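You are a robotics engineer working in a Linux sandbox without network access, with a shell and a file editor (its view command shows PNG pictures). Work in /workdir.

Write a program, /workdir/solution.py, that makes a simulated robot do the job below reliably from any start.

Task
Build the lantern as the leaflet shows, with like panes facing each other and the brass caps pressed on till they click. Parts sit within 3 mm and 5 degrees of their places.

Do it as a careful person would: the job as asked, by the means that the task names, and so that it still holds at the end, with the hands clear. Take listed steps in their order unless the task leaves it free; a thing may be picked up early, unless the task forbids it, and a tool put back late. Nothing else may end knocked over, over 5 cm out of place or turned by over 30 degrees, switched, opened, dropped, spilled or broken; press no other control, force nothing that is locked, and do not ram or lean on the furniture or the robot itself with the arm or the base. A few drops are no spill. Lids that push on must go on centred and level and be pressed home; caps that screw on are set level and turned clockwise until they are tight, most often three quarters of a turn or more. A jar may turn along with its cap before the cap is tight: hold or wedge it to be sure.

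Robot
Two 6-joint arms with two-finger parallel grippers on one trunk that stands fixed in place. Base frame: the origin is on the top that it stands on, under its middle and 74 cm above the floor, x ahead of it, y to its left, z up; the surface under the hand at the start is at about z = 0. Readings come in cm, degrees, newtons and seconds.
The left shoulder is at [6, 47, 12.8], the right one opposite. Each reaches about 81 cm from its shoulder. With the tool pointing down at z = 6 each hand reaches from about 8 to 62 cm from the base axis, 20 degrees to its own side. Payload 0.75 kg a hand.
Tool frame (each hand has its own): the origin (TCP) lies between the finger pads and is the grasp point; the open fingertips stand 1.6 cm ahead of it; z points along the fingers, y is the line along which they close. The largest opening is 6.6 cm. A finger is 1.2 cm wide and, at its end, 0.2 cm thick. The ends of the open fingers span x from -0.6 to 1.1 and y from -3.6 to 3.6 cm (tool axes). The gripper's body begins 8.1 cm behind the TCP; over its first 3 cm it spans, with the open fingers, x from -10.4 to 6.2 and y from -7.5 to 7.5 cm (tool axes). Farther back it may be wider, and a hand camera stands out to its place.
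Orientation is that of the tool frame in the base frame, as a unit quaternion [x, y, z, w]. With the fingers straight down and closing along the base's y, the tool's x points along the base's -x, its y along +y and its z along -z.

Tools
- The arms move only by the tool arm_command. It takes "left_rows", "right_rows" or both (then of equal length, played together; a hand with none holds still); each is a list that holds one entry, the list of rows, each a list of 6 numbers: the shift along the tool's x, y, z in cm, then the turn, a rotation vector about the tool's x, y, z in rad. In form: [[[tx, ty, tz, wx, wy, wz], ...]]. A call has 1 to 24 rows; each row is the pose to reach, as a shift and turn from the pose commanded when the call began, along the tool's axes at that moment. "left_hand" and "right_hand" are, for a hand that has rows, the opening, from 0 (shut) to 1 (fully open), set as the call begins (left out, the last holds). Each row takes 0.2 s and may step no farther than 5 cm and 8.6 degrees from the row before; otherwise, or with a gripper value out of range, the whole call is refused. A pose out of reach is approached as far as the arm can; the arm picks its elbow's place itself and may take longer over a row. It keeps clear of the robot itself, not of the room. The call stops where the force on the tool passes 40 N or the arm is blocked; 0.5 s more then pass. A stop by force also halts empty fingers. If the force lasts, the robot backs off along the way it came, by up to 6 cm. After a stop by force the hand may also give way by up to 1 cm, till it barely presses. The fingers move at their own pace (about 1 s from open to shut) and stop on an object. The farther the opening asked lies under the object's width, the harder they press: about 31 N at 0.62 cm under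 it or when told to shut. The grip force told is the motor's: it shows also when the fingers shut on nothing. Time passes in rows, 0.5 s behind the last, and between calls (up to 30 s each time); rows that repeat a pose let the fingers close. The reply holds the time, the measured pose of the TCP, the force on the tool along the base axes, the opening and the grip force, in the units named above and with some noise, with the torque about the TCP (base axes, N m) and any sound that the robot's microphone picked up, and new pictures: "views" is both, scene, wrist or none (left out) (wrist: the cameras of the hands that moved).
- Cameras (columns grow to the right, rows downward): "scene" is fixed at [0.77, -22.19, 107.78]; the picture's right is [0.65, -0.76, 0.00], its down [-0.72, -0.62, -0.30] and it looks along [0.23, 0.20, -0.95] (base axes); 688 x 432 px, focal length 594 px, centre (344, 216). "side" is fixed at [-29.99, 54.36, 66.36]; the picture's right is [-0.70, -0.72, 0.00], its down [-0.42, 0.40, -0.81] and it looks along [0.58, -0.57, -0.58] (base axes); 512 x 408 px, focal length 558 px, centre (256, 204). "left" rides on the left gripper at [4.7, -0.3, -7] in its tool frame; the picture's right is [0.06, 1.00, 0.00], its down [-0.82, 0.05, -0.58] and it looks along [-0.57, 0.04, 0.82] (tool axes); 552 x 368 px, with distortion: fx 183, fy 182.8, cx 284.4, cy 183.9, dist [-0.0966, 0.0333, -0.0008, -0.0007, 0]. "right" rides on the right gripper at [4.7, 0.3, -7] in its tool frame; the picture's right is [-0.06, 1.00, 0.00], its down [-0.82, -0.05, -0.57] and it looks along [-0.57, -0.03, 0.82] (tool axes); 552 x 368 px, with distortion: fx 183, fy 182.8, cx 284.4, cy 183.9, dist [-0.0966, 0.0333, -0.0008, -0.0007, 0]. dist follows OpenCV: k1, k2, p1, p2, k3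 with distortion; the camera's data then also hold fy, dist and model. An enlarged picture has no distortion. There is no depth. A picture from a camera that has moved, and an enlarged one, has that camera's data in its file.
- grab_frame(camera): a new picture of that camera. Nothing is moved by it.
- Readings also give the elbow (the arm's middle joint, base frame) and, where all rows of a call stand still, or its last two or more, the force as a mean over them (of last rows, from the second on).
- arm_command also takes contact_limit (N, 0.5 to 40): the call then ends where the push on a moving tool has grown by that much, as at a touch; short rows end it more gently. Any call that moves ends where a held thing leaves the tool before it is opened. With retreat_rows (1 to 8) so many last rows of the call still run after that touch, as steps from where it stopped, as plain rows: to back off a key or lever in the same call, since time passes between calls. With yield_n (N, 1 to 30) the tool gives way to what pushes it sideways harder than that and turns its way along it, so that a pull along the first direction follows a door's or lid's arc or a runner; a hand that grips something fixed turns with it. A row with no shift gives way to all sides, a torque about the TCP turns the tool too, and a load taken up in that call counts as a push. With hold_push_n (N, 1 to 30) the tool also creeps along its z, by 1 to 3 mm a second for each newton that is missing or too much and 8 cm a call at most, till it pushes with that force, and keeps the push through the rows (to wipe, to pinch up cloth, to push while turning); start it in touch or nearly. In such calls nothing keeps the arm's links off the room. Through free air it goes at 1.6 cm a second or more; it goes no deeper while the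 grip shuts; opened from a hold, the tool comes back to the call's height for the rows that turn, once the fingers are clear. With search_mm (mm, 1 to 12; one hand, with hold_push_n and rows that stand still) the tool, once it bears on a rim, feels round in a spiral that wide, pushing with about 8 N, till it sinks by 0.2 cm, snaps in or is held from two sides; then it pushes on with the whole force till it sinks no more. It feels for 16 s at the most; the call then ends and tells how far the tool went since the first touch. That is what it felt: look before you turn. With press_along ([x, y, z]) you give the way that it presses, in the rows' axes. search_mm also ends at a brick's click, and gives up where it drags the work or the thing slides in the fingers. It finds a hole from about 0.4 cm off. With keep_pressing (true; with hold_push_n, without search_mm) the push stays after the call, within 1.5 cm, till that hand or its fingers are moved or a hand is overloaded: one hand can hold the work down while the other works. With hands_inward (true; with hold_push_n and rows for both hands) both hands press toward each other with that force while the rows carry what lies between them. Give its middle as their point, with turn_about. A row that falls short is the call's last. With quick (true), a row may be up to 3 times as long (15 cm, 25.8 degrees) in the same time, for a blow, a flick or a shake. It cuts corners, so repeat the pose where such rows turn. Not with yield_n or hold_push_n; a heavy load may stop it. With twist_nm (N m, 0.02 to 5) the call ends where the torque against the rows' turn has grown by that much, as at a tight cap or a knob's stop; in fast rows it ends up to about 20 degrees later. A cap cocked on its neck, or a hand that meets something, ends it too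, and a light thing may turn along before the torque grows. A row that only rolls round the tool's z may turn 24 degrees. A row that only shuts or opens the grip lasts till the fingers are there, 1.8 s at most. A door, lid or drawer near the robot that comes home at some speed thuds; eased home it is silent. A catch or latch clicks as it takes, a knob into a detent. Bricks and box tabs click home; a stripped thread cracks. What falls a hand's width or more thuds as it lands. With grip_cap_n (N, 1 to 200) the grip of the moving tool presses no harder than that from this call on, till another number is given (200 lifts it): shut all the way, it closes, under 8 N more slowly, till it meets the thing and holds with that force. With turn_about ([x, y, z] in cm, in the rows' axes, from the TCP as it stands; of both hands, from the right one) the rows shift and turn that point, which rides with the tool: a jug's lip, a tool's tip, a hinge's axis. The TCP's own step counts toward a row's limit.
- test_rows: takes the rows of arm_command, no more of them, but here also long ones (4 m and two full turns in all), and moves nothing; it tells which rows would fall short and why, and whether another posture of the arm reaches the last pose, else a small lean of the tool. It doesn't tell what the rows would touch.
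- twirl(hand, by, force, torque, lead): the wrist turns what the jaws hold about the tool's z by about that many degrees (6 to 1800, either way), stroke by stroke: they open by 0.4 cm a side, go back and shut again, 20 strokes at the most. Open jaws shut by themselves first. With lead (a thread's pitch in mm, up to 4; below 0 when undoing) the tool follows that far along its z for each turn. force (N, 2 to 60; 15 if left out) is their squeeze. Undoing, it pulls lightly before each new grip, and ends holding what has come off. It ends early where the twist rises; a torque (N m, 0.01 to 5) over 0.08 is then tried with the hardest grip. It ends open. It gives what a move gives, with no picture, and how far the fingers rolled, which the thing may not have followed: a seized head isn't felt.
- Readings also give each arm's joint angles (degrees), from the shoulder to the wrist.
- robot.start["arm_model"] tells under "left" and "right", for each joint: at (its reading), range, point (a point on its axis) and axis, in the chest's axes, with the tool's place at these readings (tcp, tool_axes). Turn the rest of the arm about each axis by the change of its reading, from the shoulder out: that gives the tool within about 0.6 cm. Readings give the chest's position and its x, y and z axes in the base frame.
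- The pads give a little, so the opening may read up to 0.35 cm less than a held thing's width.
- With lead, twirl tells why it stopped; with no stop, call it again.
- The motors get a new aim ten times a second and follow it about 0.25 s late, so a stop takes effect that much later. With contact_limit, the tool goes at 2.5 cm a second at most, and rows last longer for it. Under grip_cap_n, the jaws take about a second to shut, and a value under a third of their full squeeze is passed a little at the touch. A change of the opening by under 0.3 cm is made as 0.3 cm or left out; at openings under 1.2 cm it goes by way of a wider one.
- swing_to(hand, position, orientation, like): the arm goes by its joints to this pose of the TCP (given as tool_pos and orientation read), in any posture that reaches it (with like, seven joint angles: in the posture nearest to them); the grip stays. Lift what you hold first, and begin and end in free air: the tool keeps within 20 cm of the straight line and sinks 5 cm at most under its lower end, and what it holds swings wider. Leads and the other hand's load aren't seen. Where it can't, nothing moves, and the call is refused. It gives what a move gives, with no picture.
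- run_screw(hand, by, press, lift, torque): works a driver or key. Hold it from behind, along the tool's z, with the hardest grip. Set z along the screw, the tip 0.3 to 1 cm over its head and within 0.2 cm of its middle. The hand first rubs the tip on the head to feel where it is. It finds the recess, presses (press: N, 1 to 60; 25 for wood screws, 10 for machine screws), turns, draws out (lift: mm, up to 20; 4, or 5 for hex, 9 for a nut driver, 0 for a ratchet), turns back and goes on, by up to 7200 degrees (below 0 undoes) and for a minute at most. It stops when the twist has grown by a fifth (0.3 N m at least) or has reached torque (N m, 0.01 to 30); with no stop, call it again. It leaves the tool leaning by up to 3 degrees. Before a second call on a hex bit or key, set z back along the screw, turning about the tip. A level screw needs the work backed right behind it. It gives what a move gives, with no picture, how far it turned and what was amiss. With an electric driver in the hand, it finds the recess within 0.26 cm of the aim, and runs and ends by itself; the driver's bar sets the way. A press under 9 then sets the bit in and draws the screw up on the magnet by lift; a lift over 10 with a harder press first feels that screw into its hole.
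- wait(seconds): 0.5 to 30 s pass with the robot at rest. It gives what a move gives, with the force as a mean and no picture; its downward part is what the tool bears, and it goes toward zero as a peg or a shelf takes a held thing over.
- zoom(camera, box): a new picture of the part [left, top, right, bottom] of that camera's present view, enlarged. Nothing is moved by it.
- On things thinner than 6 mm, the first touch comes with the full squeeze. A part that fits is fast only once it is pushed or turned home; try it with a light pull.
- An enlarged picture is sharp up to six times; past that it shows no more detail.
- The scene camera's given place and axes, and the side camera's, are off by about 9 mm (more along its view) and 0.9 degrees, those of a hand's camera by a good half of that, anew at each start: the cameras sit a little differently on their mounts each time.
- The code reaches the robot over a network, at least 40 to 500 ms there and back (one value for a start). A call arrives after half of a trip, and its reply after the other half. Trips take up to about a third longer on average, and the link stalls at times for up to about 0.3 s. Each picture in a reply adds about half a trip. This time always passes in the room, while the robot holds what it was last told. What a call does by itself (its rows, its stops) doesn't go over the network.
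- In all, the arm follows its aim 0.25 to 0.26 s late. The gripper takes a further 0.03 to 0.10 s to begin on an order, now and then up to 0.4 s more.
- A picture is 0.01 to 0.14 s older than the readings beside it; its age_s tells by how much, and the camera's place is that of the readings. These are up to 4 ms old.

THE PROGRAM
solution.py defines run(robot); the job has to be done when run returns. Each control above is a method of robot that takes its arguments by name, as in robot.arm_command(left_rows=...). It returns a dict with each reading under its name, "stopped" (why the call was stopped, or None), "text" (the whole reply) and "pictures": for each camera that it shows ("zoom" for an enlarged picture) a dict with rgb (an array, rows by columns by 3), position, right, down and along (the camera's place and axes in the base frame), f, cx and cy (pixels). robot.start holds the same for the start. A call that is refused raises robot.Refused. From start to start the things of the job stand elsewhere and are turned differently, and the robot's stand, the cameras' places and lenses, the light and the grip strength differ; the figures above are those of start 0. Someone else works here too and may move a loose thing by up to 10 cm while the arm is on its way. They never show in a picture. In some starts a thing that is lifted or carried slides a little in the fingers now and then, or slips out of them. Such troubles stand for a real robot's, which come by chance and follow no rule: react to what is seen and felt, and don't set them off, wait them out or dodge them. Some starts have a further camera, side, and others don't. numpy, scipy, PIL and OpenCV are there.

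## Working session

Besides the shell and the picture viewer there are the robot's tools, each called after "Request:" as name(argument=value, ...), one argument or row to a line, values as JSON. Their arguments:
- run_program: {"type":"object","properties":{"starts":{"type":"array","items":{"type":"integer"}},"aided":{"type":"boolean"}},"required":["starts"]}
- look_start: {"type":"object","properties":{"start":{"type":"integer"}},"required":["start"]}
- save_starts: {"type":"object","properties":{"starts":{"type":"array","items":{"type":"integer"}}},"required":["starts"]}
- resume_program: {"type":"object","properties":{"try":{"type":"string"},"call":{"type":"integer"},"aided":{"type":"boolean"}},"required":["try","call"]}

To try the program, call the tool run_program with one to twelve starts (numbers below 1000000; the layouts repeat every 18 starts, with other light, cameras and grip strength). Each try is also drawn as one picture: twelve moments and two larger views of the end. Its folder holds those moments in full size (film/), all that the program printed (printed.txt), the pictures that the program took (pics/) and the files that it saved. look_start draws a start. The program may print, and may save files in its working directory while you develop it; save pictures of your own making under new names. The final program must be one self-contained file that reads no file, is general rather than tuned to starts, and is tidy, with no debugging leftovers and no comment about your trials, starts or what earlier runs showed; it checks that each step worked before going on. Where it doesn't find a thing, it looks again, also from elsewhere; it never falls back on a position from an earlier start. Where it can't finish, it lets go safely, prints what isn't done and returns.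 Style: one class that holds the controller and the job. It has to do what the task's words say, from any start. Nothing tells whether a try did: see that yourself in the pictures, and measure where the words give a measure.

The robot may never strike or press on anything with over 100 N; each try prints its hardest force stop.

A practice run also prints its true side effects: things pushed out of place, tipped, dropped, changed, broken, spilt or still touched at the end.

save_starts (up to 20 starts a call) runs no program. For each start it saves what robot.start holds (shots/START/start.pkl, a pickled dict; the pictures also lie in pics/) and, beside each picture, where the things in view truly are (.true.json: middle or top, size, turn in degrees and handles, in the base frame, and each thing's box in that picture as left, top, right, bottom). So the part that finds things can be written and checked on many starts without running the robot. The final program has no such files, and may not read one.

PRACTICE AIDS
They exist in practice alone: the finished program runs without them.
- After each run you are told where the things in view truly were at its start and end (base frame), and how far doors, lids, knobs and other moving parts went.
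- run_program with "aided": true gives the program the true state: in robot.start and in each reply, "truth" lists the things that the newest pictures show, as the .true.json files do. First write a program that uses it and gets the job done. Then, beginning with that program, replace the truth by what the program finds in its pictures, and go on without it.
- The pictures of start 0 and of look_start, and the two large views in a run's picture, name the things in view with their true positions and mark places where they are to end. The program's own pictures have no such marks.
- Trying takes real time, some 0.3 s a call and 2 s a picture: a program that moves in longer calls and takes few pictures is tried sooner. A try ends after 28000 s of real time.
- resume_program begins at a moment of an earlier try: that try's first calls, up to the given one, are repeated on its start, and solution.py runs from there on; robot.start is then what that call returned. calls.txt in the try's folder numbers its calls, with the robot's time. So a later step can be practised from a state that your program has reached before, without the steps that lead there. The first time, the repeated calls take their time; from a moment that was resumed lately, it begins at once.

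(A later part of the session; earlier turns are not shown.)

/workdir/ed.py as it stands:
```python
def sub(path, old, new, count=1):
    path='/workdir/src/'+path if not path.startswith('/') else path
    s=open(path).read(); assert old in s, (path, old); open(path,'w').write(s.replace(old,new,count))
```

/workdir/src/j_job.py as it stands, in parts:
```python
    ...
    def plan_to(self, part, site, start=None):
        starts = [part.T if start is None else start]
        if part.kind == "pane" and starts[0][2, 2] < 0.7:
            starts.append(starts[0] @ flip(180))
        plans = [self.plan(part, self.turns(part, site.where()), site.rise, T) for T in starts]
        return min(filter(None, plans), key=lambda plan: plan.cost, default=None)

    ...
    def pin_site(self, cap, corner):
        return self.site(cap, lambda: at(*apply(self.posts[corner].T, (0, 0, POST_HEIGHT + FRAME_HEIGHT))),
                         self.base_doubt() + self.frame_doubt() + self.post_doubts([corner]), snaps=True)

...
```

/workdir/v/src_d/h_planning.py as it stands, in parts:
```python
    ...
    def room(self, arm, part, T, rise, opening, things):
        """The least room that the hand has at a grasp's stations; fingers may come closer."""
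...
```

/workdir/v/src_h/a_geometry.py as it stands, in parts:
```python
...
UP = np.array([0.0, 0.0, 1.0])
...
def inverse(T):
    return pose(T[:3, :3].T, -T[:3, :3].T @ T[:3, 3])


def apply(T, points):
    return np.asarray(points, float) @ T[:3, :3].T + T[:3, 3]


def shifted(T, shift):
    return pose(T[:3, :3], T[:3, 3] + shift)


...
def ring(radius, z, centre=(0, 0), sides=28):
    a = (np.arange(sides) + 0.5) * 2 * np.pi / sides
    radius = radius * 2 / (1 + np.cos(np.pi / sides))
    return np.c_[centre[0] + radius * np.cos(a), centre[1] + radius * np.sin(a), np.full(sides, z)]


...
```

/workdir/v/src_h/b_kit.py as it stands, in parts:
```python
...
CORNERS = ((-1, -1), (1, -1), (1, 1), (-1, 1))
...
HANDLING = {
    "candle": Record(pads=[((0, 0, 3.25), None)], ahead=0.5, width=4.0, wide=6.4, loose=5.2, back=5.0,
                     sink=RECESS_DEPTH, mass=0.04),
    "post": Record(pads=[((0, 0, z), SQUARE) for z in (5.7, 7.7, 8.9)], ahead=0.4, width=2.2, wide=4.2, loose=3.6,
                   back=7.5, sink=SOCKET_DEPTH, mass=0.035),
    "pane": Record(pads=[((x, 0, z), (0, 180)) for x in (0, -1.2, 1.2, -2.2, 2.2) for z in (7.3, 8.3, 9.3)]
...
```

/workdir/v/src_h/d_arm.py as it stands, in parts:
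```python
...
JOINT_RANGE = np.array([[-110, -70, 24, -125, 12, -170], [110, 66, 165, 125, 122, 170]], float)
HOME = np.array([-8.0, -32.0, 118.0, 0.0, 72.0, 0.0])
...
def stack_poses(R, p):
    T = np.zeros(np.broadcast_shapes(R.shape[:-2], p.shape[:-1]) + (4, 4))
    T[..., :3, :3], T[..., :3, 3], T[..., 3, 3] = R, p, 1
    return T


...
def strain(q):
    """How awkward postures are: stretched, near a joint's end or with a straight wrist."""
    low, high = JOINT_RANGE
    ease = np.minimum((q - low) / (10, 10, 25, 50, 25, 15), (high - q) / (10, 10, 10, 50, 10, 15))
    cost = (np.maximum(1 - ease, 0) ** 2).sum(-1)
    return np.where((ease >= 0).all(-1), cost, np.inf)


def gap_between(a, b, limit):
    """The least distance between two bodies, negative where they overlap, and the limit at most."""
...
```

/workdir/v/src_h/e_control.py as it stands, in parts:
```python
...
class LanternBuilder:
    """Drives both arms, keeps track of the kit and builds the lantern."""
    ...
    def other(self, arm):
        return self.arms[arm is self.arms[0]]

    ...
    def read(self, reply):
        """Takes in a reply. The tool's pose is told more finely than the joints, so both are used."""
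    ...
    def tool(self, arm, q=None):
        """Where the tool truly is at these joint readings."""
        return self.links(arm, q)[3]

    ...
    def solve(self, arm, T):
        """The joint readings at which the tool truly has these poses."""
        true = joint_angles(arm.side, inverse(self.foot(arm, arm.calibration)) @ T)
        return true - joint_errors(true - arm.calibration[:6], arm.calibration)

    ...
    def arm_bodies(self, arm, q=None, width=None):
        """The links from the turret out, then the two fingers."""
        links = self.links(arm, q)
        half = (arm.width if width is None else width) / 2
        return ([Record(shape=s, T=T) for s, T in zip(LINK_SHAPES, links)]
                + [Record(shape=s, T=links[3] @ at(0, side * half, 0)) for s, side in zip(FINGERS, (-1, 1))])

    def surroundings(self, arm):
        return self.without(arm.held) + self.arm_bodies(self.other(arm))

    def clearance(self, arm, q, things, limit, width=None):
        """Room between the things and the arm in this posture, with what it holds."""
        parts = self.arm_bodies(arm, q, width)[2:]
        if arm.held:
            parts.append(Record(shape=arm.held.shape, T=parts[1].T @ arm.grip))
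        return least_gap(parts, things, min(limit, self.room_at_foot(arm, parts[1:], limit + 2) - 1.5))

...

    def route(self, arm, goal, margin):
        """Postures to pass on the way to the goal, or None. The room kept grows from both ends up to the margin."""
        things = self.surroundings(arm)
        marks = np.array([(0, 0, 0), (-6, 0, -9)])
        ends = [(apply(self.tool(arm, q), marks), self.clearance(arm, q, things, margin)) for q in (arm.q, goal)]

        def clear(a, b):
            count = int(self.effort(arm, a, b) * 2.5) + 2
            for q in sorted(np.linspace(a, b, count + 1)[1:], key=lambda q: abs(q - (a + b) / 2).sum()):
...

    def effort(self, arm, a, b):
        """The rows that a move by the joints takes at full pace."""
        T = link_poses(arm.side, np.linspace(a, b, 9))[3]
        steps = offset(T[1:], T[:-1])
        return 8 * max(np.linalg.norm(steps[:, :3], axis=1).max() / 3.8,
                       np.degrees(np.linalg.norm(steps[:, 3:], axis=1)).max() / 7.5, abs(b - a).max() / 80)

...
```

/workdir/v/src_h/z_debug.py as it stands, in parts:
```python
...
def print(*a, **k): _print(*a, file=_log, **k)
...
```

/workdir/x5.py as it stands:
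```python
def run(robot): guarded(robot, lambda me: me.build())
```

```bash
cd /workdir; n=$(grep -n "^FIT cap \[-10.53" runs/044_start243/log.txt | head -1 | cut -d: -f1); sed -n "$((n-1)),$((n+40))p" runs/044_start243/log.txt | cut -c1-170
cat > t50.py <<'EOF'
exec(open('mock.py').read())
old=open('v/src_g/e_control.py').read()
ns=dict(globals()); exec(old,ns); old_route=ns['LanternBuilder'].route
def load(f):
    me=LanternBuilder.__new__(LanternBuilder); vars(me).update(pickle.load(open(f,'rb'))); return me
for f in sys.argv[1:]:
  me=load(f); part=[c for c in me.caps if not c.placed][0]
  for c in CORNERS:
    site=me.pin_site(part,c); me.bodies=[b for b in me.bodies if b.kind!='cap' or b is part]
    part.misses=[]
    for k in range(2):
        p=me.plan_to(part,site); arm=p.arm; h=HANDLING[part.kind]; T=p.start@p.grasp; me.other(arm).q=HOME.copy()
        arm.q=me.solve(arm,shifted(T,p.lift*UP)); arm.width=h.width; arm.held=part; arm.grip=inverse(p.grasp)
        goal=me.solve(arm,shifted(p.goal@p.grasp,site.rise*UP)); th=me.surroundings(arm)
        print(c,round(p.cost,2),arm.name,arm.q,goal,'%.2f %.2f'%(me.clearance(arm,arm.q,th,5),me.clearance(arm,goal,th,5)),[[(s:=r(me,arm,goal,m)) and len(s) for m in (2.5,1.25)] for r in (old_route,LanternBuilder.route)],flush=True)
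        arm.held=None; part.misses.append((arm,p.grasp))
EOF
python3 t50.py runs/045_start261/st/0524.pkl
```

```text
STATE 468 t=962
FIT cap [-10.53   2.1    1.5 ] ('left', np.float64(2.46), array([ 0.41,  0.23, -0.88]), array([0.77, 0.43, 0.47]))
  <travel> t=962..992 cpu 6.4 -> True
  [108] t=992 left 0.68/426 d0.11 | cap 0.56/24 [-0.05 -0.02 -0.01  0.08 -0.3   0.04]
   inspect cap 0.56 0.96
  <settle> t=992..994 cpu 0.0 -> 0.10784593964179383
  <settle> t=994..996 cpu 0.0 -> 0.0387997818856015
   shut 1.68
  <take> t=962..998 cpu 6.8 -> True
  <travel> t=1000..1000 cpu 2.1 -> False
  <travel> t=1000..1000 cpu 2.2 -> False
  <put> t=1000..1000 cpu 4.3 -> False
  <travel> t=1000..1007 cpu 0.1 -> True
  <post_hand> t=1007..1013 cpu 0.8 -> True
  [109] t=1013 left 0.73/269 d0.03 right 0.62/303 d0.07 | cap 0.79/93 [ 0.08  0.07 -0.03  0.23 -0.25  0.01]
  <settle> t=1013..1015 cpu 0.0 -> 0.09690622091244212
  <settle> t=1015..1017 cpu 0.0 -> 0.036985153433429466
  [110] t=1017 left 0.76/266 d0.05 right 0.64/307 d0.08 | cap 0.81/92 [ 0.01  0.   -0.01  0.04  0.13 -0.01]
  <settle> t=1017..1019 cpu 0.0 -> 0.06754887627962027
   entered [-0.05  0.02 -1.05] [ 0.6 -5.3  3.9]
  [111] t=1023 left 0.77/253 d0.06 right 0.63/287 d0.06 | cap 0.73/80 [-0.01  0.   -0.03 -0.03  0.11  0.  ]
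   down [-0.02 -0.01 -0.06] [-1.6 -5.9  7.2]
  <put> t=1000..1023 cpu 2.8 -> True
  <post_hand> t=1029..1039 cpu 1.2 -> True
  <post_hand> t=1039..1039 cpu 0.6 -> True
  [112] t=1039 left 0.65/540 d0.15 right 0.69/424 d0.04 | 
   likeliest cap 1 score 1.11 tint 0.96 [-10.56   2.05   2.45] [0.   0.01 1.  ] ['left', 'right']
   likeliest cap 1 score 1.11 tint 0.96 [-10.56   2.04   2.44] [-0.01  0.03  1.  ] ['left', 'right']
  <examine> t=1029..1039 cpu 2.8 -> True
  <search> t=1029..1039 cpu 2.8 -> True
FIT cap [-10.55   2.01   1.44] ('right', np.float64(2.36), array([ 0.41,  0.23, -0.88]), array([0.77, 0.44, 0.47]))
  <travel> t=1039..1064 cpu 4.7 -> True
  [115] t=1064 right 0.66/471 d0.06 | cap 0.80/25 [-0.   -0.01 -0.01  0.32 -0.63  0.06]
   inspect cap 0.80 0.96
  <settle> t=1064..1067 cpu 0.0 -> 0.14874995181797637
  <settle> t=1067..1068 cpu 0.0 -> 0.11043212110850388
   shut 1.68
  <take> t=1039..1070 cpu 5.0 -> True
  <travel> t=1072..1082 cpu 1.0 -> True
  <post_hand> t=1082..1088 cpu 0.7 -> True
  [116] t=1088 left 0.67/494 d0.03 right 0.76/340 d0.09 | cap 0.63/116 [-0.   -0.03  0.03 -0.07 -0.08 -0.03] base 0.00/0 [0. 0. 0. 0. 0. 0.] frame 0.74/388 [-0.03 -0.   -
  <settle> t=1088..1090 cpu 0.0 -> 0.06937537880979727
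(-1, -1) 2.49 right [  85.92   21.    100.63  -36.13   48.2  -102.77] [ 58.66  -0.77 101.27  16.14  59.18 138.18] 1.23 1.20 [[None, None], [None, 4]]
(-1, -1) 2.49 left [ 87.16  41.26  65.86 -27.14  85.92 -62.91] [ 67.81  28.31  60.21  14.25  67.63 140.35] 1.23 1.20 [[None, None], [None, None]]
(1, -1) 2.45 right [  85.92   21.    100.63  -36.13   48.2  -102.77] [ 49.62   7.84  90.37  13.23  59.54 145.55] 1.23 1.20 [[None, 4], [4, 4]]
(1, -1) 2.52 left [ 87.16  41.26  65.86 -27.14  85.92 -62.91] [  68.39   37.91   43.81  -14.66   73.07 -155.81] 1.23 1.20 [[None, None], [None, None]]
(1, 1) 2.46 right [  85.92   21.    100.63  -36.13   48.2  -102.77] [ 54.92  27.13  61.73  15.76  71.45 138.47] 1.23 1.20 [[4, 4], [None, 4]]
(1, 1) 2.46 left [ 87.16  41.26  65.86 -27.14  85.92 -62.91] [ 51.22  20.32  72.65  20.74  68.75 122.07] 1.23 1.20 [[None, None], [None, None]]
(-1, 1) 2.53 right [  85.92   21.    100.63  -36.13   48.2  -102.77] [ 65.6   16.    79.03  12.29  62.4  147.64] 1.23 1.20 [[None, 4], [None, 4]]
(-1, 1) 2.53 left [ 87.16  41.26  65.86 -27.14  85.92 -62.91] [ 62.33   9.18  88.82  17.72  60.16 131.53] 1.23 1.20 [[None, 4], [None, None]]
```

```bash
cd /workdir; cat > e1.py <<'EOF'
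from ed import sub
s=open('src/e_control.py').read()
a=s.index('    def route(self'); b=s.index('    def effort(self')
new='''    def way_out(self, arm, q, things, margin):
        """The posture, a little above and beside a cramped one, that has the most room."""
        if self.clearance(arm, q, things, margin) >= margin:
            return q
        T = self.tool(arm, q)
        options = self.solve(arm, stack_poses(T[:3, :3], T[:3, 3] + np.vstack([ring(4, 3, sides=12), 5 * UP])))
        return max(options[strain(options) < np.inf], key=lambda p: self.clearance(arm, p, things, 6), default=q)

    def detours(self, arm, goal, things, margin):
        """Lists of postures by way of which the arm might get to the goal, the plainest first."""
        def raised(q, lift, fold):
            return np.clip(q + (0, -lift, fold, 0, 0, 0), JOINT_RANGE[0] - 5, JOINT_RANGE[1] + 3)

        def arcs(a, b):
            yield []
            for lift, fold in ((7, 0), (14, 0), (20, 12), (28, 5), (35, 30)):
                first, second = raised(a, lift, fold), raised(b, lift, fold)
                yield from ([(first + second) / 2], [first, second])

        yield from arcs(arm.q, goal)
        ends = [self.way_out(arm, q, things, margin) for q in (arm.q, goal)]
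        for arc in arcs(*ends):
            yield [ends[0], *arc, ends[1]]
        yield from ([HOME], [raised(arm.q, 14, 0), HOME, raised(goal, 14, 0)])
        for k in range(60):
            arc = [raised(q + self.rng.normal(size=6) * (12, 0, 0, 15, 15, 30), *self.rng.uniform(-5, 35, 2))
                   for q in ((arm.q, goal) if k % 2 else ends)]
            yield arc if k % 2 else [ends[0], *arc, ends[1]]

    def route(self, arm, goal, margin):
        """Postures to pass on the way to the goal, or None. The room kept grows from both ends up to the margin."""
        things = self.surroundings(arm)
        marks = np.array([(0, 0, 0), (-6, 0, -9)])
        ends = [(apply(self.tool(arm, q), marks), self.clearance(arm, q, things, margin)) for q in (arm.q, goal)]

        def clear(a, b):
            count = int(self.effort(arm, a, b) * 2.5) + 2
            for q in sorted(np.linspace(a, b, count + 1)[1:], key=lambda q: abs(q - (a + b) / 2).sum()):
                now = apply(self.tool(arm, q), marks)
                need = min(margin, *(gap - 0.3 + 0.2 * np.linalg.norm(now - end, axis=1).max() for end, gap in ends))
                if self.clearance(arm, q, things, need) < need:
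                    return False
            return True

        for way in self.detours(arm, goal, things, margin):
            stops = [arm.q, *(q for q in way if q is not arm.q and q is not goal), goal]
            if all(clear(a, b) for a, b in zip(stops, stops[1:])):
                return stops
        return None

'''
open('src/e_control.py','w').write(s[:a]+new+s[b:])
EOF
PYTHONPATH=. python3 e1.py; rm e1.py; (python3 t48.py | grep -v "^start\|^goal" > /tmp/a.txt 2>&1 &); time python3 t50.py runs/045_start261/st/0524.pkl; cat /tmp/a.txt
```

```text
(-1, -1) 2.49 right [  85.92   21.    100.63  -36.13   48.2  -102.77] [ 58.66  -0.77 101.27  16.14  59.18 138.18] 1.23 1.20 [[None, None], [None, 4]]
(-1, -1) 2.49 left [ 87.16  41.26  65.86 -27.14  85.92 -62.91] [ 67.81  28.31  60.21  14.25  67.63 140.35] 1.23 1.20 [[None, None], [None, None]]
(1, -1) 2.45 right [  85.92   21.    100.63  -36.13   48.2  -102.77] [ 49.62   7.84  90.37  13.23  59.54 145.55] 1.23 1.20 [[None, 4], [None, 4]]
(1, -1) 2.52 left [ 87.16  41.26  65.86 -27.14  85.92 -62.91] [  68.39   37.91   43.81  -14.66   73.07 -155.81] 1.23 1.20 [[None, None], [None, None]]
(1, 1) 2.46 right [  85.92   21.    100.63  -36.13   48.2  -102.77] [ 54.92  27.13  61.73  15.76  71.45 138.47] 1.23 1.20 [[None, 4], [None, 4]]
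(1, 1) 2.46 left [ 87.16  41.26  65.86 -27.14  85.92 -62.91] [ 51.22  20.32  72.65  20.74  68.75 122.07] 1.23 1.20 [[None, None], [None, None]]
(-1, 1) 2.53 right [  85.92   21.    100.63  -36.13   48.2  -102.77] [ 65.6   16.    79.03  12.29  62.4  147.64] 1.23 1.20 [[None, 4], [None, 4]]
(-1, 1) 2.53 left [ 87.16  41.26  65.86 -27.14  85.92 -62.91] [ 62.33   9.18  88.82  17.72  60.16 131.53] 1.23 1.20 [[None, None], [None, None]]
runs/045_start251/st/0594.pkl [-4.61 10.15  1.57] 2.7599830379516557 right [ 75.19  54.7   40.28 -28.54  98.73 -78.27] [ 35.91   9.84  87.1   25.24  68.37 118.49] 1.5361408455895496 1.1951245875771956 5
2.5 6
1.25 4
runs/045_start253/st/0414.pkl [-14.19  -1.92   1.47] 0.9730298924670914 right [ 79.15  21.48  93.81   0.52  66.78 -64.53] [  64.74   12.65   78.65    3.3    87.63 -141.2 ] 1.2908472526784998 1.1977809670492583 5
2.5 None
1.25 4
runs/045_start253/st/0459.pkl [-14.19  -1.92   1.47] 0.9057254326951396 right [ 79.15  21.48  93.81   0.52  66.78 -64.53] [ 53.59  23.58  62.19   3.32  93.16 117.66] 1.287363899677727 1.1986672626080086 5
2.5 None
1.25 4
real	0m36.776s
user	0m36.501s
sys	0m0.092s
```

```bash
cd /workdir; cat > t51.py <<'EOF'
exec(open('mock.py').read())
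def load(f):
    me=LanternBuilder.__new__(LanternBuilder); vars(me).update(pickle.load(open(f,'rb'))); return me
def who(me,arm,q):
    parts=me.arm_bodies(arm,q)[2:]; parts.append(Record(shape=arm.held.shape,T=parts[1].T@arm.grip))
    g=[(gap_between(a,b,8),n,getattr(b,'kind','arm')) for a,n in zip(parts,('fore','body','f1','f2','held')) for b in me.surroundings(arm)]
    return '%.1f %s-%s'%min(g)
for f,c in (('runs/045_start261/st/0524.pkl',(1,1)),('runs/045_start253/st/0414.pkl',(-1,-1))):
    me=load(f); part=[c for c in me.caps if not c.placed][0]
    site=me.pin_site(part,c); me.bodies=[b for b in me.bodies if b.kind!='cap' or b is part]
    p=me.plan_to(part,site); arm=p.arm; h=HANDLING[part.kind]; T=p.start@p.grasp; me.other(arm).q=HOME.copy()
    arm.q=me.solve(arm,shifted(T,p.lift*UP)); arm.width=h.width; arm.held=part; arm.grip=inverse(p.grasp)
    goal=me.solve(arm,shifted(p.goal@p.grasp,site.rise*UP)); th=me.surroundings(arm)
    for q in (arm.q,goal):
        T=me.tool(arm,q); print(q,T[:3,3],T[:3,2],T[:3,0],who(me,arm,q))
        for s in np.vstack([ring(4,3,sides=12),5*UP]):
            o=me.solve(arm,shifted(T,s)); print('  ',s,strain(o), np.isfinite(o).all() and who(me,arm,o))
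        o=me.way_out(arm,q,th,2.5); print([who(me,arm,x) for x in np.linspace(q,o,6)])
    a,b=[me.way_out(arm,q,th,2.5) for q in (arm.q,goal)]
    for l,fo in ((7,0),(14,0),(20,12),(28,5),(35,30)):
        r=np.array((0,-l,fo,0,0,0))
        print(l,fo,[who(me,arm,x) for x in np.linspace(a,a+r,5)],'\n      ',[who(me,arm,x) for x in np.linspace(a+r,b+r,9)])
EOF
python3 t51.py
```

```text
[  85.92   21.    100.63  -36.13   48.2  -102.77] [-10.92   1.89   5.78] [ 0.42  0.23 -0.88] [0.76 0.45 0.48] 1.2 body-frame
   [3.93 1.05 3.  ] 0.0 -0.5 body-frame
   [2.88 2.88 3.  ] 0.0 -0.1 body-frame
   [1.05 3.93 3.  ] 0.0 0.7 body-frame
   [-1.05  3.93  3.  ] 0.0 1.1 body-robot
   [-2.88  2.88  3.  ] 0.0 0.6 body-robot
   [-3.93  1.05  3.  ] 0.0 1.7 body-robot
   [-3.93 -1.05  3.  ] 0.0 1.4 body-robot
   [-2.88 -2.88  3.  ] 0.0 1.9 body-robot
   [-1.05 -3.93  3.  ] 0.0 2.5 body-frame
   [ 1.05 -3.93  3.  ] 0.0 1.2 body-frame
   [ 2.88 -2.88  3.  ] 0.0 0.1 f2-frame
   [ 3.93 -1.05  3.  ] 0.0 -0.6 f2-frame
   [0. 0. 5.] 0.0 2.1 f2-frame
['1.2 body-frame', '1.3 body-frame', '1.1 body-frame', '1.6 body-frame', '2.0 body-frame', '2.5 body-frame']
[ 54.92  27.13  61.73  15.76  71.45 138.47] [ 5.    4.53 20.14] [-0.04  0.47 -0.88] [-0.07  0.88  0.47] 1.2 held-post
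   [3.93 1.05 3.  ] 0.2413155830890033 3.7 f1-post
   [2.88 2.88 3.  ] 0.6055655825604611 4.2 held-post
   [1.05 3.93 3.  ] 0.48438223527617624 4.2 held-post
   [-1.05  3.93  3.  ] 0.10971160069355447 4.2 held-post
   [-2.88  2.88  3.  ] 0.0 4.2 held-post
   [-3.93  1.05  3.  ] 0.0 3.9 f2-post
   [-3.93 -1.05  3.  ] 0.0 4.2 held-post
   [-2.88 -2.88  3.  ] 0.0 4.2 held-post
   [-1.05 -3.93  3.  ] 0.0 4.2 held-post
   [ 1.05 -3.93  3.  ] 0.0 4.2 held-post
   [ 2.88 -2.88  3.  ] 0.0 4.2 held-post
   [ 3.93 -1.05  3.  ] 0.005905091008839406 4.2 held-post
   [0. 0. 5.] 0.0 5.7 f2-post
['1.2 held-post', '2.2 f2-post', '3.0 f1-post', '3.9 f2-post', '4.8 f2-post', '5.7 f2-post']
7 0 ['2.5 body-frame', '2.6 body-frame', '2.9 body-frame', '2.8 f2-frame', '2.7 f2-frame'] 
       ['2.7 f2-frame', '1.4 f1-frame', '-0.3 held-frame', '1.3 held-frame', '2.6 held-post', '4.7 held-frame', '6.4 held-frame', '8.0 body-arm', '8.0 body-arm']
14 0 ['2.5 body-frame', '2.9 body-frame', '2.7 f2-frame', '2.6 f2-frame', '3.2 f2-frame'] 
       ['3.2 f2-frame', '2.8 held-frame', '3.7 held-frame', '5.4 held-frame', '6.9 held-post', '8.0 body-arm', '8.0 body-arm', '8.0 body-arm', '8.0 body-arm']
20 12 ['2.5 body-frame', '3.0 f2-frame', '3.3 f2-frame', '3.5 f1-post', '3.8 f2-frame'] 
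       ['3.8 f2-frame', '2.2 f1-frame', '1.5 held-frame', '2.7 held-frame', '4.8 held-frame', '6.4 f1-post', '8.0 body-arm', '8.0 body-arm', '8.0 body-arm']
28 5 ['2.5 body-frame', '2.9 f2-frame', '2.7 f2-frame', '4.0 held-frame', '7.0 held-post'] 
       ['7.0 held-post', '7.2 held-post', '8.0 body-arm', '8.0 body-arm', '8.0 body-arm', '8.0 body-arm', '8.0 body-arm', '8.0 body-arm', '8.0 body-arm']
35 30 ['2.5 body-frame', '3.3 f2-post', '3.9 f2-frame', '5.3 f1-frame', '8.0 body-arm'] 
       ['8.0 body-arm', '7.3 f1-frame', '5.2 held-frame', '4.9 held-frame', '4.7 held-frame', '7.2 held-frame', '8.0 body-arm', '8.0 body-arm', '8.0 body-arm']
[ 79.15  21.48  93.81   0.52  66.78 -64.53] [-14.26  -1.79   5.87] [ 0.04 -0.06 -1.  ] [ 0.87 -0.5   0.06] 1.3 body-frame
   [3.93 1.05 3.  ] 0.0 -0.4 body-post
   [2.88 2.88 3.  ] 0.0 0.0 body-frame
   [1.05 3.93 3.  ] 0.0 0.7 body-frame
   [-1.05  3.93  3.  ] 0.0 2.1 body-frame
   [-2.88  2.88  3.  ] 0.0 0.8 body-robot
   [-3.93  1.05  3.  ] 0.0 -1.0 body-robot
   [-3.93 -1.05  3.  ] 0.0 -0.5 body-robot
   [-2.88 -2.88  3.  ] 0.0 1.2 body-robot
   [-1.05 -3.93  3.  ] 0.0 1.9 body-frame
   [ 1.05 -3.93  3.  ] 0.0 0.5 body-frame
   [ 2.88 -2.88  3.  ] 0.0 0.0 body-frame
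   [ 3.93 -1.05  3.  ] 0.0 -0.3 body-post
   [0. 0. 5.] 0.0 2.1 body-frame
['1.3 body-frame', '1.3 body-frame', '1.5 body-frame', '1.4 body-robot', '1.9 body-frame', '2.1 body-frame']
[  64.74   12.65   78.65    3.3    87.63 -141.2 ] [-4.97 -5.   20.22] [ 0.  0. -1.] [0.86 0.52 0.  ] 1.2 held-post
   [3.93 1.05 3.  ] 0.0 4.2 held-post
   [2.88 2.88 3.  ] 0.0 4.2 held-post
   [1.05 3.93 3.  ] 0.0 4.2 held-post
   [-1.05  3.93  3.  ] 0.0 4.2 held-post
   [-2.88  2.88  3.  ] 0.0 4.2 held-post
   [-3.93  1.05  3.  ] 0.0 4.2 held-post
   [-3.93 -1.05  3.  ] 0.0 4.2 held-post
   [-2.88 -2.88  3.  ] 0.0 4.2 held-post
   [-1.05 -3.93  3.  ] 0.0 4.2 held-post
   [ 1.05 -3.93  3.  ] 0.0 4.2 held-post
   [ 2.88 -2.88  3.  ] 0.0 4.2 held-post
   [ 3.93 -1.05  3.  ] 0.0 4.2 held-post
   [0. 0. 5.] 0.0 6.2 held-post
['1.2 held-post', '2.2 held-post', '3.2 held-post', '4.2 held-post', '5.2 held-post', '6.2 held-post']
7 0 ['2.1 body-frame', '2.1 body-frame', '2.7 body-robot', '2.6 body-robot', '2.6 body-robot'] 
       ['2.6 body-robot', '3.6 body-robot', '4.0 f1-frame', '3.1 held-frame', '4.3 held-frame', '5.5 held-post', '7.4 held-post', '8.0 body-arm', '8.0 body-arm']
14 0 ['2.1 body-frame', '2.7 body-robot', '2.6 body-robot', '3.0 body-robot', '3.8 body-robot'] 
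       ['3.8 body-robot', '5.0 body-robot', '5.8 held-frame', '6.7 held-post', '8.0 body-arm', '8.0 body-arm', '8.0 body-arm', '8.0 body-arm', '8.0 body-arm']
20 12 ['2.1 body-frame', '1.6 body-robot', '2.4 body-robot', '2.7 body-robot', '3.8 body-robot'] 
       ['3.8 body-robot', '5.5 body-robot', '5.6 held-frame', '5.2 held-frame', '6.8 held-post', '8.0 body-arm', '8.0 body-arm', '8.0 body-arm', '8.0 body-arm']
28 5 ['2.1 body-frame', '2.2 body-robot', '3.4 body-robot', '4.1 body-robot', '5.9 body-robot'] 
       ['5.9 body-robot', '7.6 body-robot', '8.0 body-arm', '8.0 body-arm', '8.0 body-arm', '8.0 body-arm', '8.0 body-arm', '8.0 body-arm', '8.0 body-arm']
35 30 ['2.1 body-frame', '1.9 body-robot', '3.2 body-robot', '4.8 body-robot', '6.4 body-robot'] 
       ['6.4 body-robot', '7.1 body-robot', '6.9 f1-frame', '6.8 f1-frame', '7.6 f1-frame', '8.0 body-arm', '8.0 body-arm', '8.0 body-arm', '8.0 body-arm']
```

```bash
cd /workdir; cp v/src_h/e_control.py src/e_control.py; cat > e1.py <<'EOF'
s=open('src/e_control.py').read()
a=s.index('    def route(self'); b=s.index('    def effort(self')
new='''    def connect(self, arm, start, goal, things, margin):
        """Postures to pass from start to goal, or None. The room kept grows from both ends up to the margin."""
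        marks = np.array([(0, 0, 0), (-6, 0, -9)])
        ends = [(apply(self.tool(arm, q), marks), self.clearance(arm, q, things, margin)) for q in (start, goal)]

        def clear(a, b):
            count = int(self.effort(arm, a, b) * 2.5) + 2
            for q in sorted(np.linspace(a, b, count + 1)[1:], key=lambda q: abs(q - (a + b) / 2).sum()):
                now = apply(self.tool(arm, q), marks)
                need = min(margin, *(gap - 0.3 + 0.2 * np.linalg.norm(now - end, axis=1).max() for end, gap in ends))
                if self.clearance(arm, q, things, need) < need:
                    return False
            return True

        def raised(q, lift, fold):
            return np.clip(q + (0, -lift, fold, 0, 0, 0), JOINT_RANGE[0] - 5, JOINT_RANGE[1] + 3)

        ways = [[]]
        for lift, fold in ((7, 0), (14, 0), (20, 12), (28, 5), (35, 30)):
            first, second = raised(start, lift, fold), raised(goal, lift, fold)
            ways += [[(first + second) / 2], [first, second]]
        ways += [[HOME], [raised(start, 14, 0), HOME, raised(goal, 14, 0)]]
        for _ in range(40):
            ways.append([raised(q + self.rng.normal(size=6) * (12, 0, 0, 15, 15, 30), *self.rng.uniform(-5, 35, 2))
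                         for q in (start, goal)])
        for way in ways:
            stops = [start, *way, goal]
            if all(clear(a, b) for a, b in zip(stops, stops[1:])):
                return stops
        return None

    def way_out(self, arm, q, things, margin):
        """Postures that lead up from a cramped one in short steps, each the way that has the most room."""
        way, room = [q], self.clearance(arm, q, things, margin)
        while room < margin and len(way) < 4:
            T = self.tool(arm, way[-1])
            options = self.solve(arm, stack_poses(T[:3, :3], T[:3, 3] + np.vstack([ring(2.5, 3, sides=12), 4 * UP])))
            steps = [([self.clearance(arm, p, things, margin + 1) for p in np.linspace(way[-1], option, 4)[1:]], option)
                     for option in options[strain(options) < np.inf]]
            gaps, best = max(steps, key=lambda step: sum(step[0]), default=([-np.inf], None))
            if min(gaps) < room - 0.3:
                break
            way, room = way + [best], gaps[-1]
        return way

    def route(self, arm, goal, margin):
        """Postures to pass on the way to the goal, or None. A cramped end is left and entered in short steps."""
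        things = self.surroundings(arm)
        stops = self.connect(arm, arm.q, goal, things, margin)
        if stops is None:
            out, into = (self.way_out(arm, q, things, margin) for q in (arm.q, goal))
            if len(out + into) > 2:
                between = self.connect(arm, out.pop(), into.pop(), things, margin)
                return between and out + between + into[::-1]
        return stops

'''
open('src/e_control.py','w').write(s[:a]+new+s[b:])
EOF
PYTHONPATH=. python3 e1.py; rm e1.py; (python3 t48.py | grep -v "^start\|^goal" > /tmp/a.txt 2>&1 &); time python3 t50.py runs/045_start261/st/0524.pkl; cat /tmp/a.txt
```

```text
(-1, -1) 2.49 right [  85.92   21.    100.63  -36.13   48.2  -102.77] [ 58.66  -0.77 101.27  16.14  59.18 138.18] 1.23 1.20 [[None, None], [6, 4]]
(-1, -1) 2.49 left [ 87.16  41.26  65.86 -27.14  85.92 -62.91] [ 67.81  28.31  60.21  14.25  67.63 140.35] 1.23 1.20 [[None, 4], [6, 5]]
(1, -1) 2.45 right [  85.92   21.    100.63  -36.13   48.2  -102.77] [ 49.62   7.84  90.37  13.23  59.54 145.55] 1.23 1.20 [[4, None], [6, 4]]
(1, -1) 2.52 left [ 87.16  41.26  65.86 -27.14  85.92 -62.91] [  68.39   37.91   43.81  -14.66   73.07 -155.81] 1.23 1.20 [[None, 4], [6, 6]]
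(1, 1) 2.46 right [  85.92   21.    100.63  -36.13   48.2  -102.77] [ 54.92  27.13  61.73  15.76  71.45 138.47] 1.23 1.20 [[None, 4], [6, 6]]
(1, 1) 2.46 left [ 87.16  41.26  65.86 -27.14  85.92 -62.91] [ 51.22  20.32  72.65  20.74  68.75 122.07] 1.23 1.20 [[None, 4], [6, 6]]
(-1, 1) 2.53 right [  85.92   21.    100.63  -36.13   48.2  -102.77] [ 65.6   16.    79.03  12.29  62.4  147.64] 1.23 1.20 [[4, 4], [6, 4]]
(-1, 1) 2.53 left [ 87.16  41.26  65.86 -27.14  85.92 -62.91] [ 62.33   9.18  88.82  17.72  60.16 131.53] 1.23 1.20 [[None, None], [6, 5]]
runs/045_start251/st/0594.pkl [-4.61 10.15  1.57] 2.7599830379516557 right [ 75.19  54.7   40.28 -28.54  98.73 -78.27] [ 35.91   9.84  87.1   25.24  68.37 118.49] 1.5361408455895496 1.1951245875771956 5
2.5 7
1.25 4
runs/045_start253/st/0414.pkl [-14.19  -1.92   1.47] 0.9730298924670914 right [ 79.15  21.48  93.81   0.52  66.78 -64.53] [  64.74   12.65   78.65    3.3    87.63 -141.2 ] 1.2908472526784998 1.1977809670492583 5
2.5 6
1.25 4
runs/045_start253/st/0459.pkl [-14.19  -1.92   1.47] 0.9057254326951396 right [ 79.15  21.48  93.81   0.52  66.78 -64.53] [ 53.59  23.58  62.19   3.32  93.16 117.66] 1.287363899677727 1.1986672626080086 5
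2.5 7
1.25 4
real	0m43.532s
user	0m42.847s
sys	0m0.124s
```

```bash
cd /workdir; cat > e1.py <<'EOF'
from ed import sub
sub('e_control.py', '''                return between and out + between + into[::-1]
''', '''                print("WAY OUT", len(out), len(into), between and len(between), margin)  #D
                return between and out + between + into[::-1]
''')
EOF
PYTHONPATH=. python3 e1.py; rm e1.py; ./build.sh final; awk 'length>120' solution.py; ./build.sh x5.py
```

```text
2056 solution.py
2212 solution.py
```

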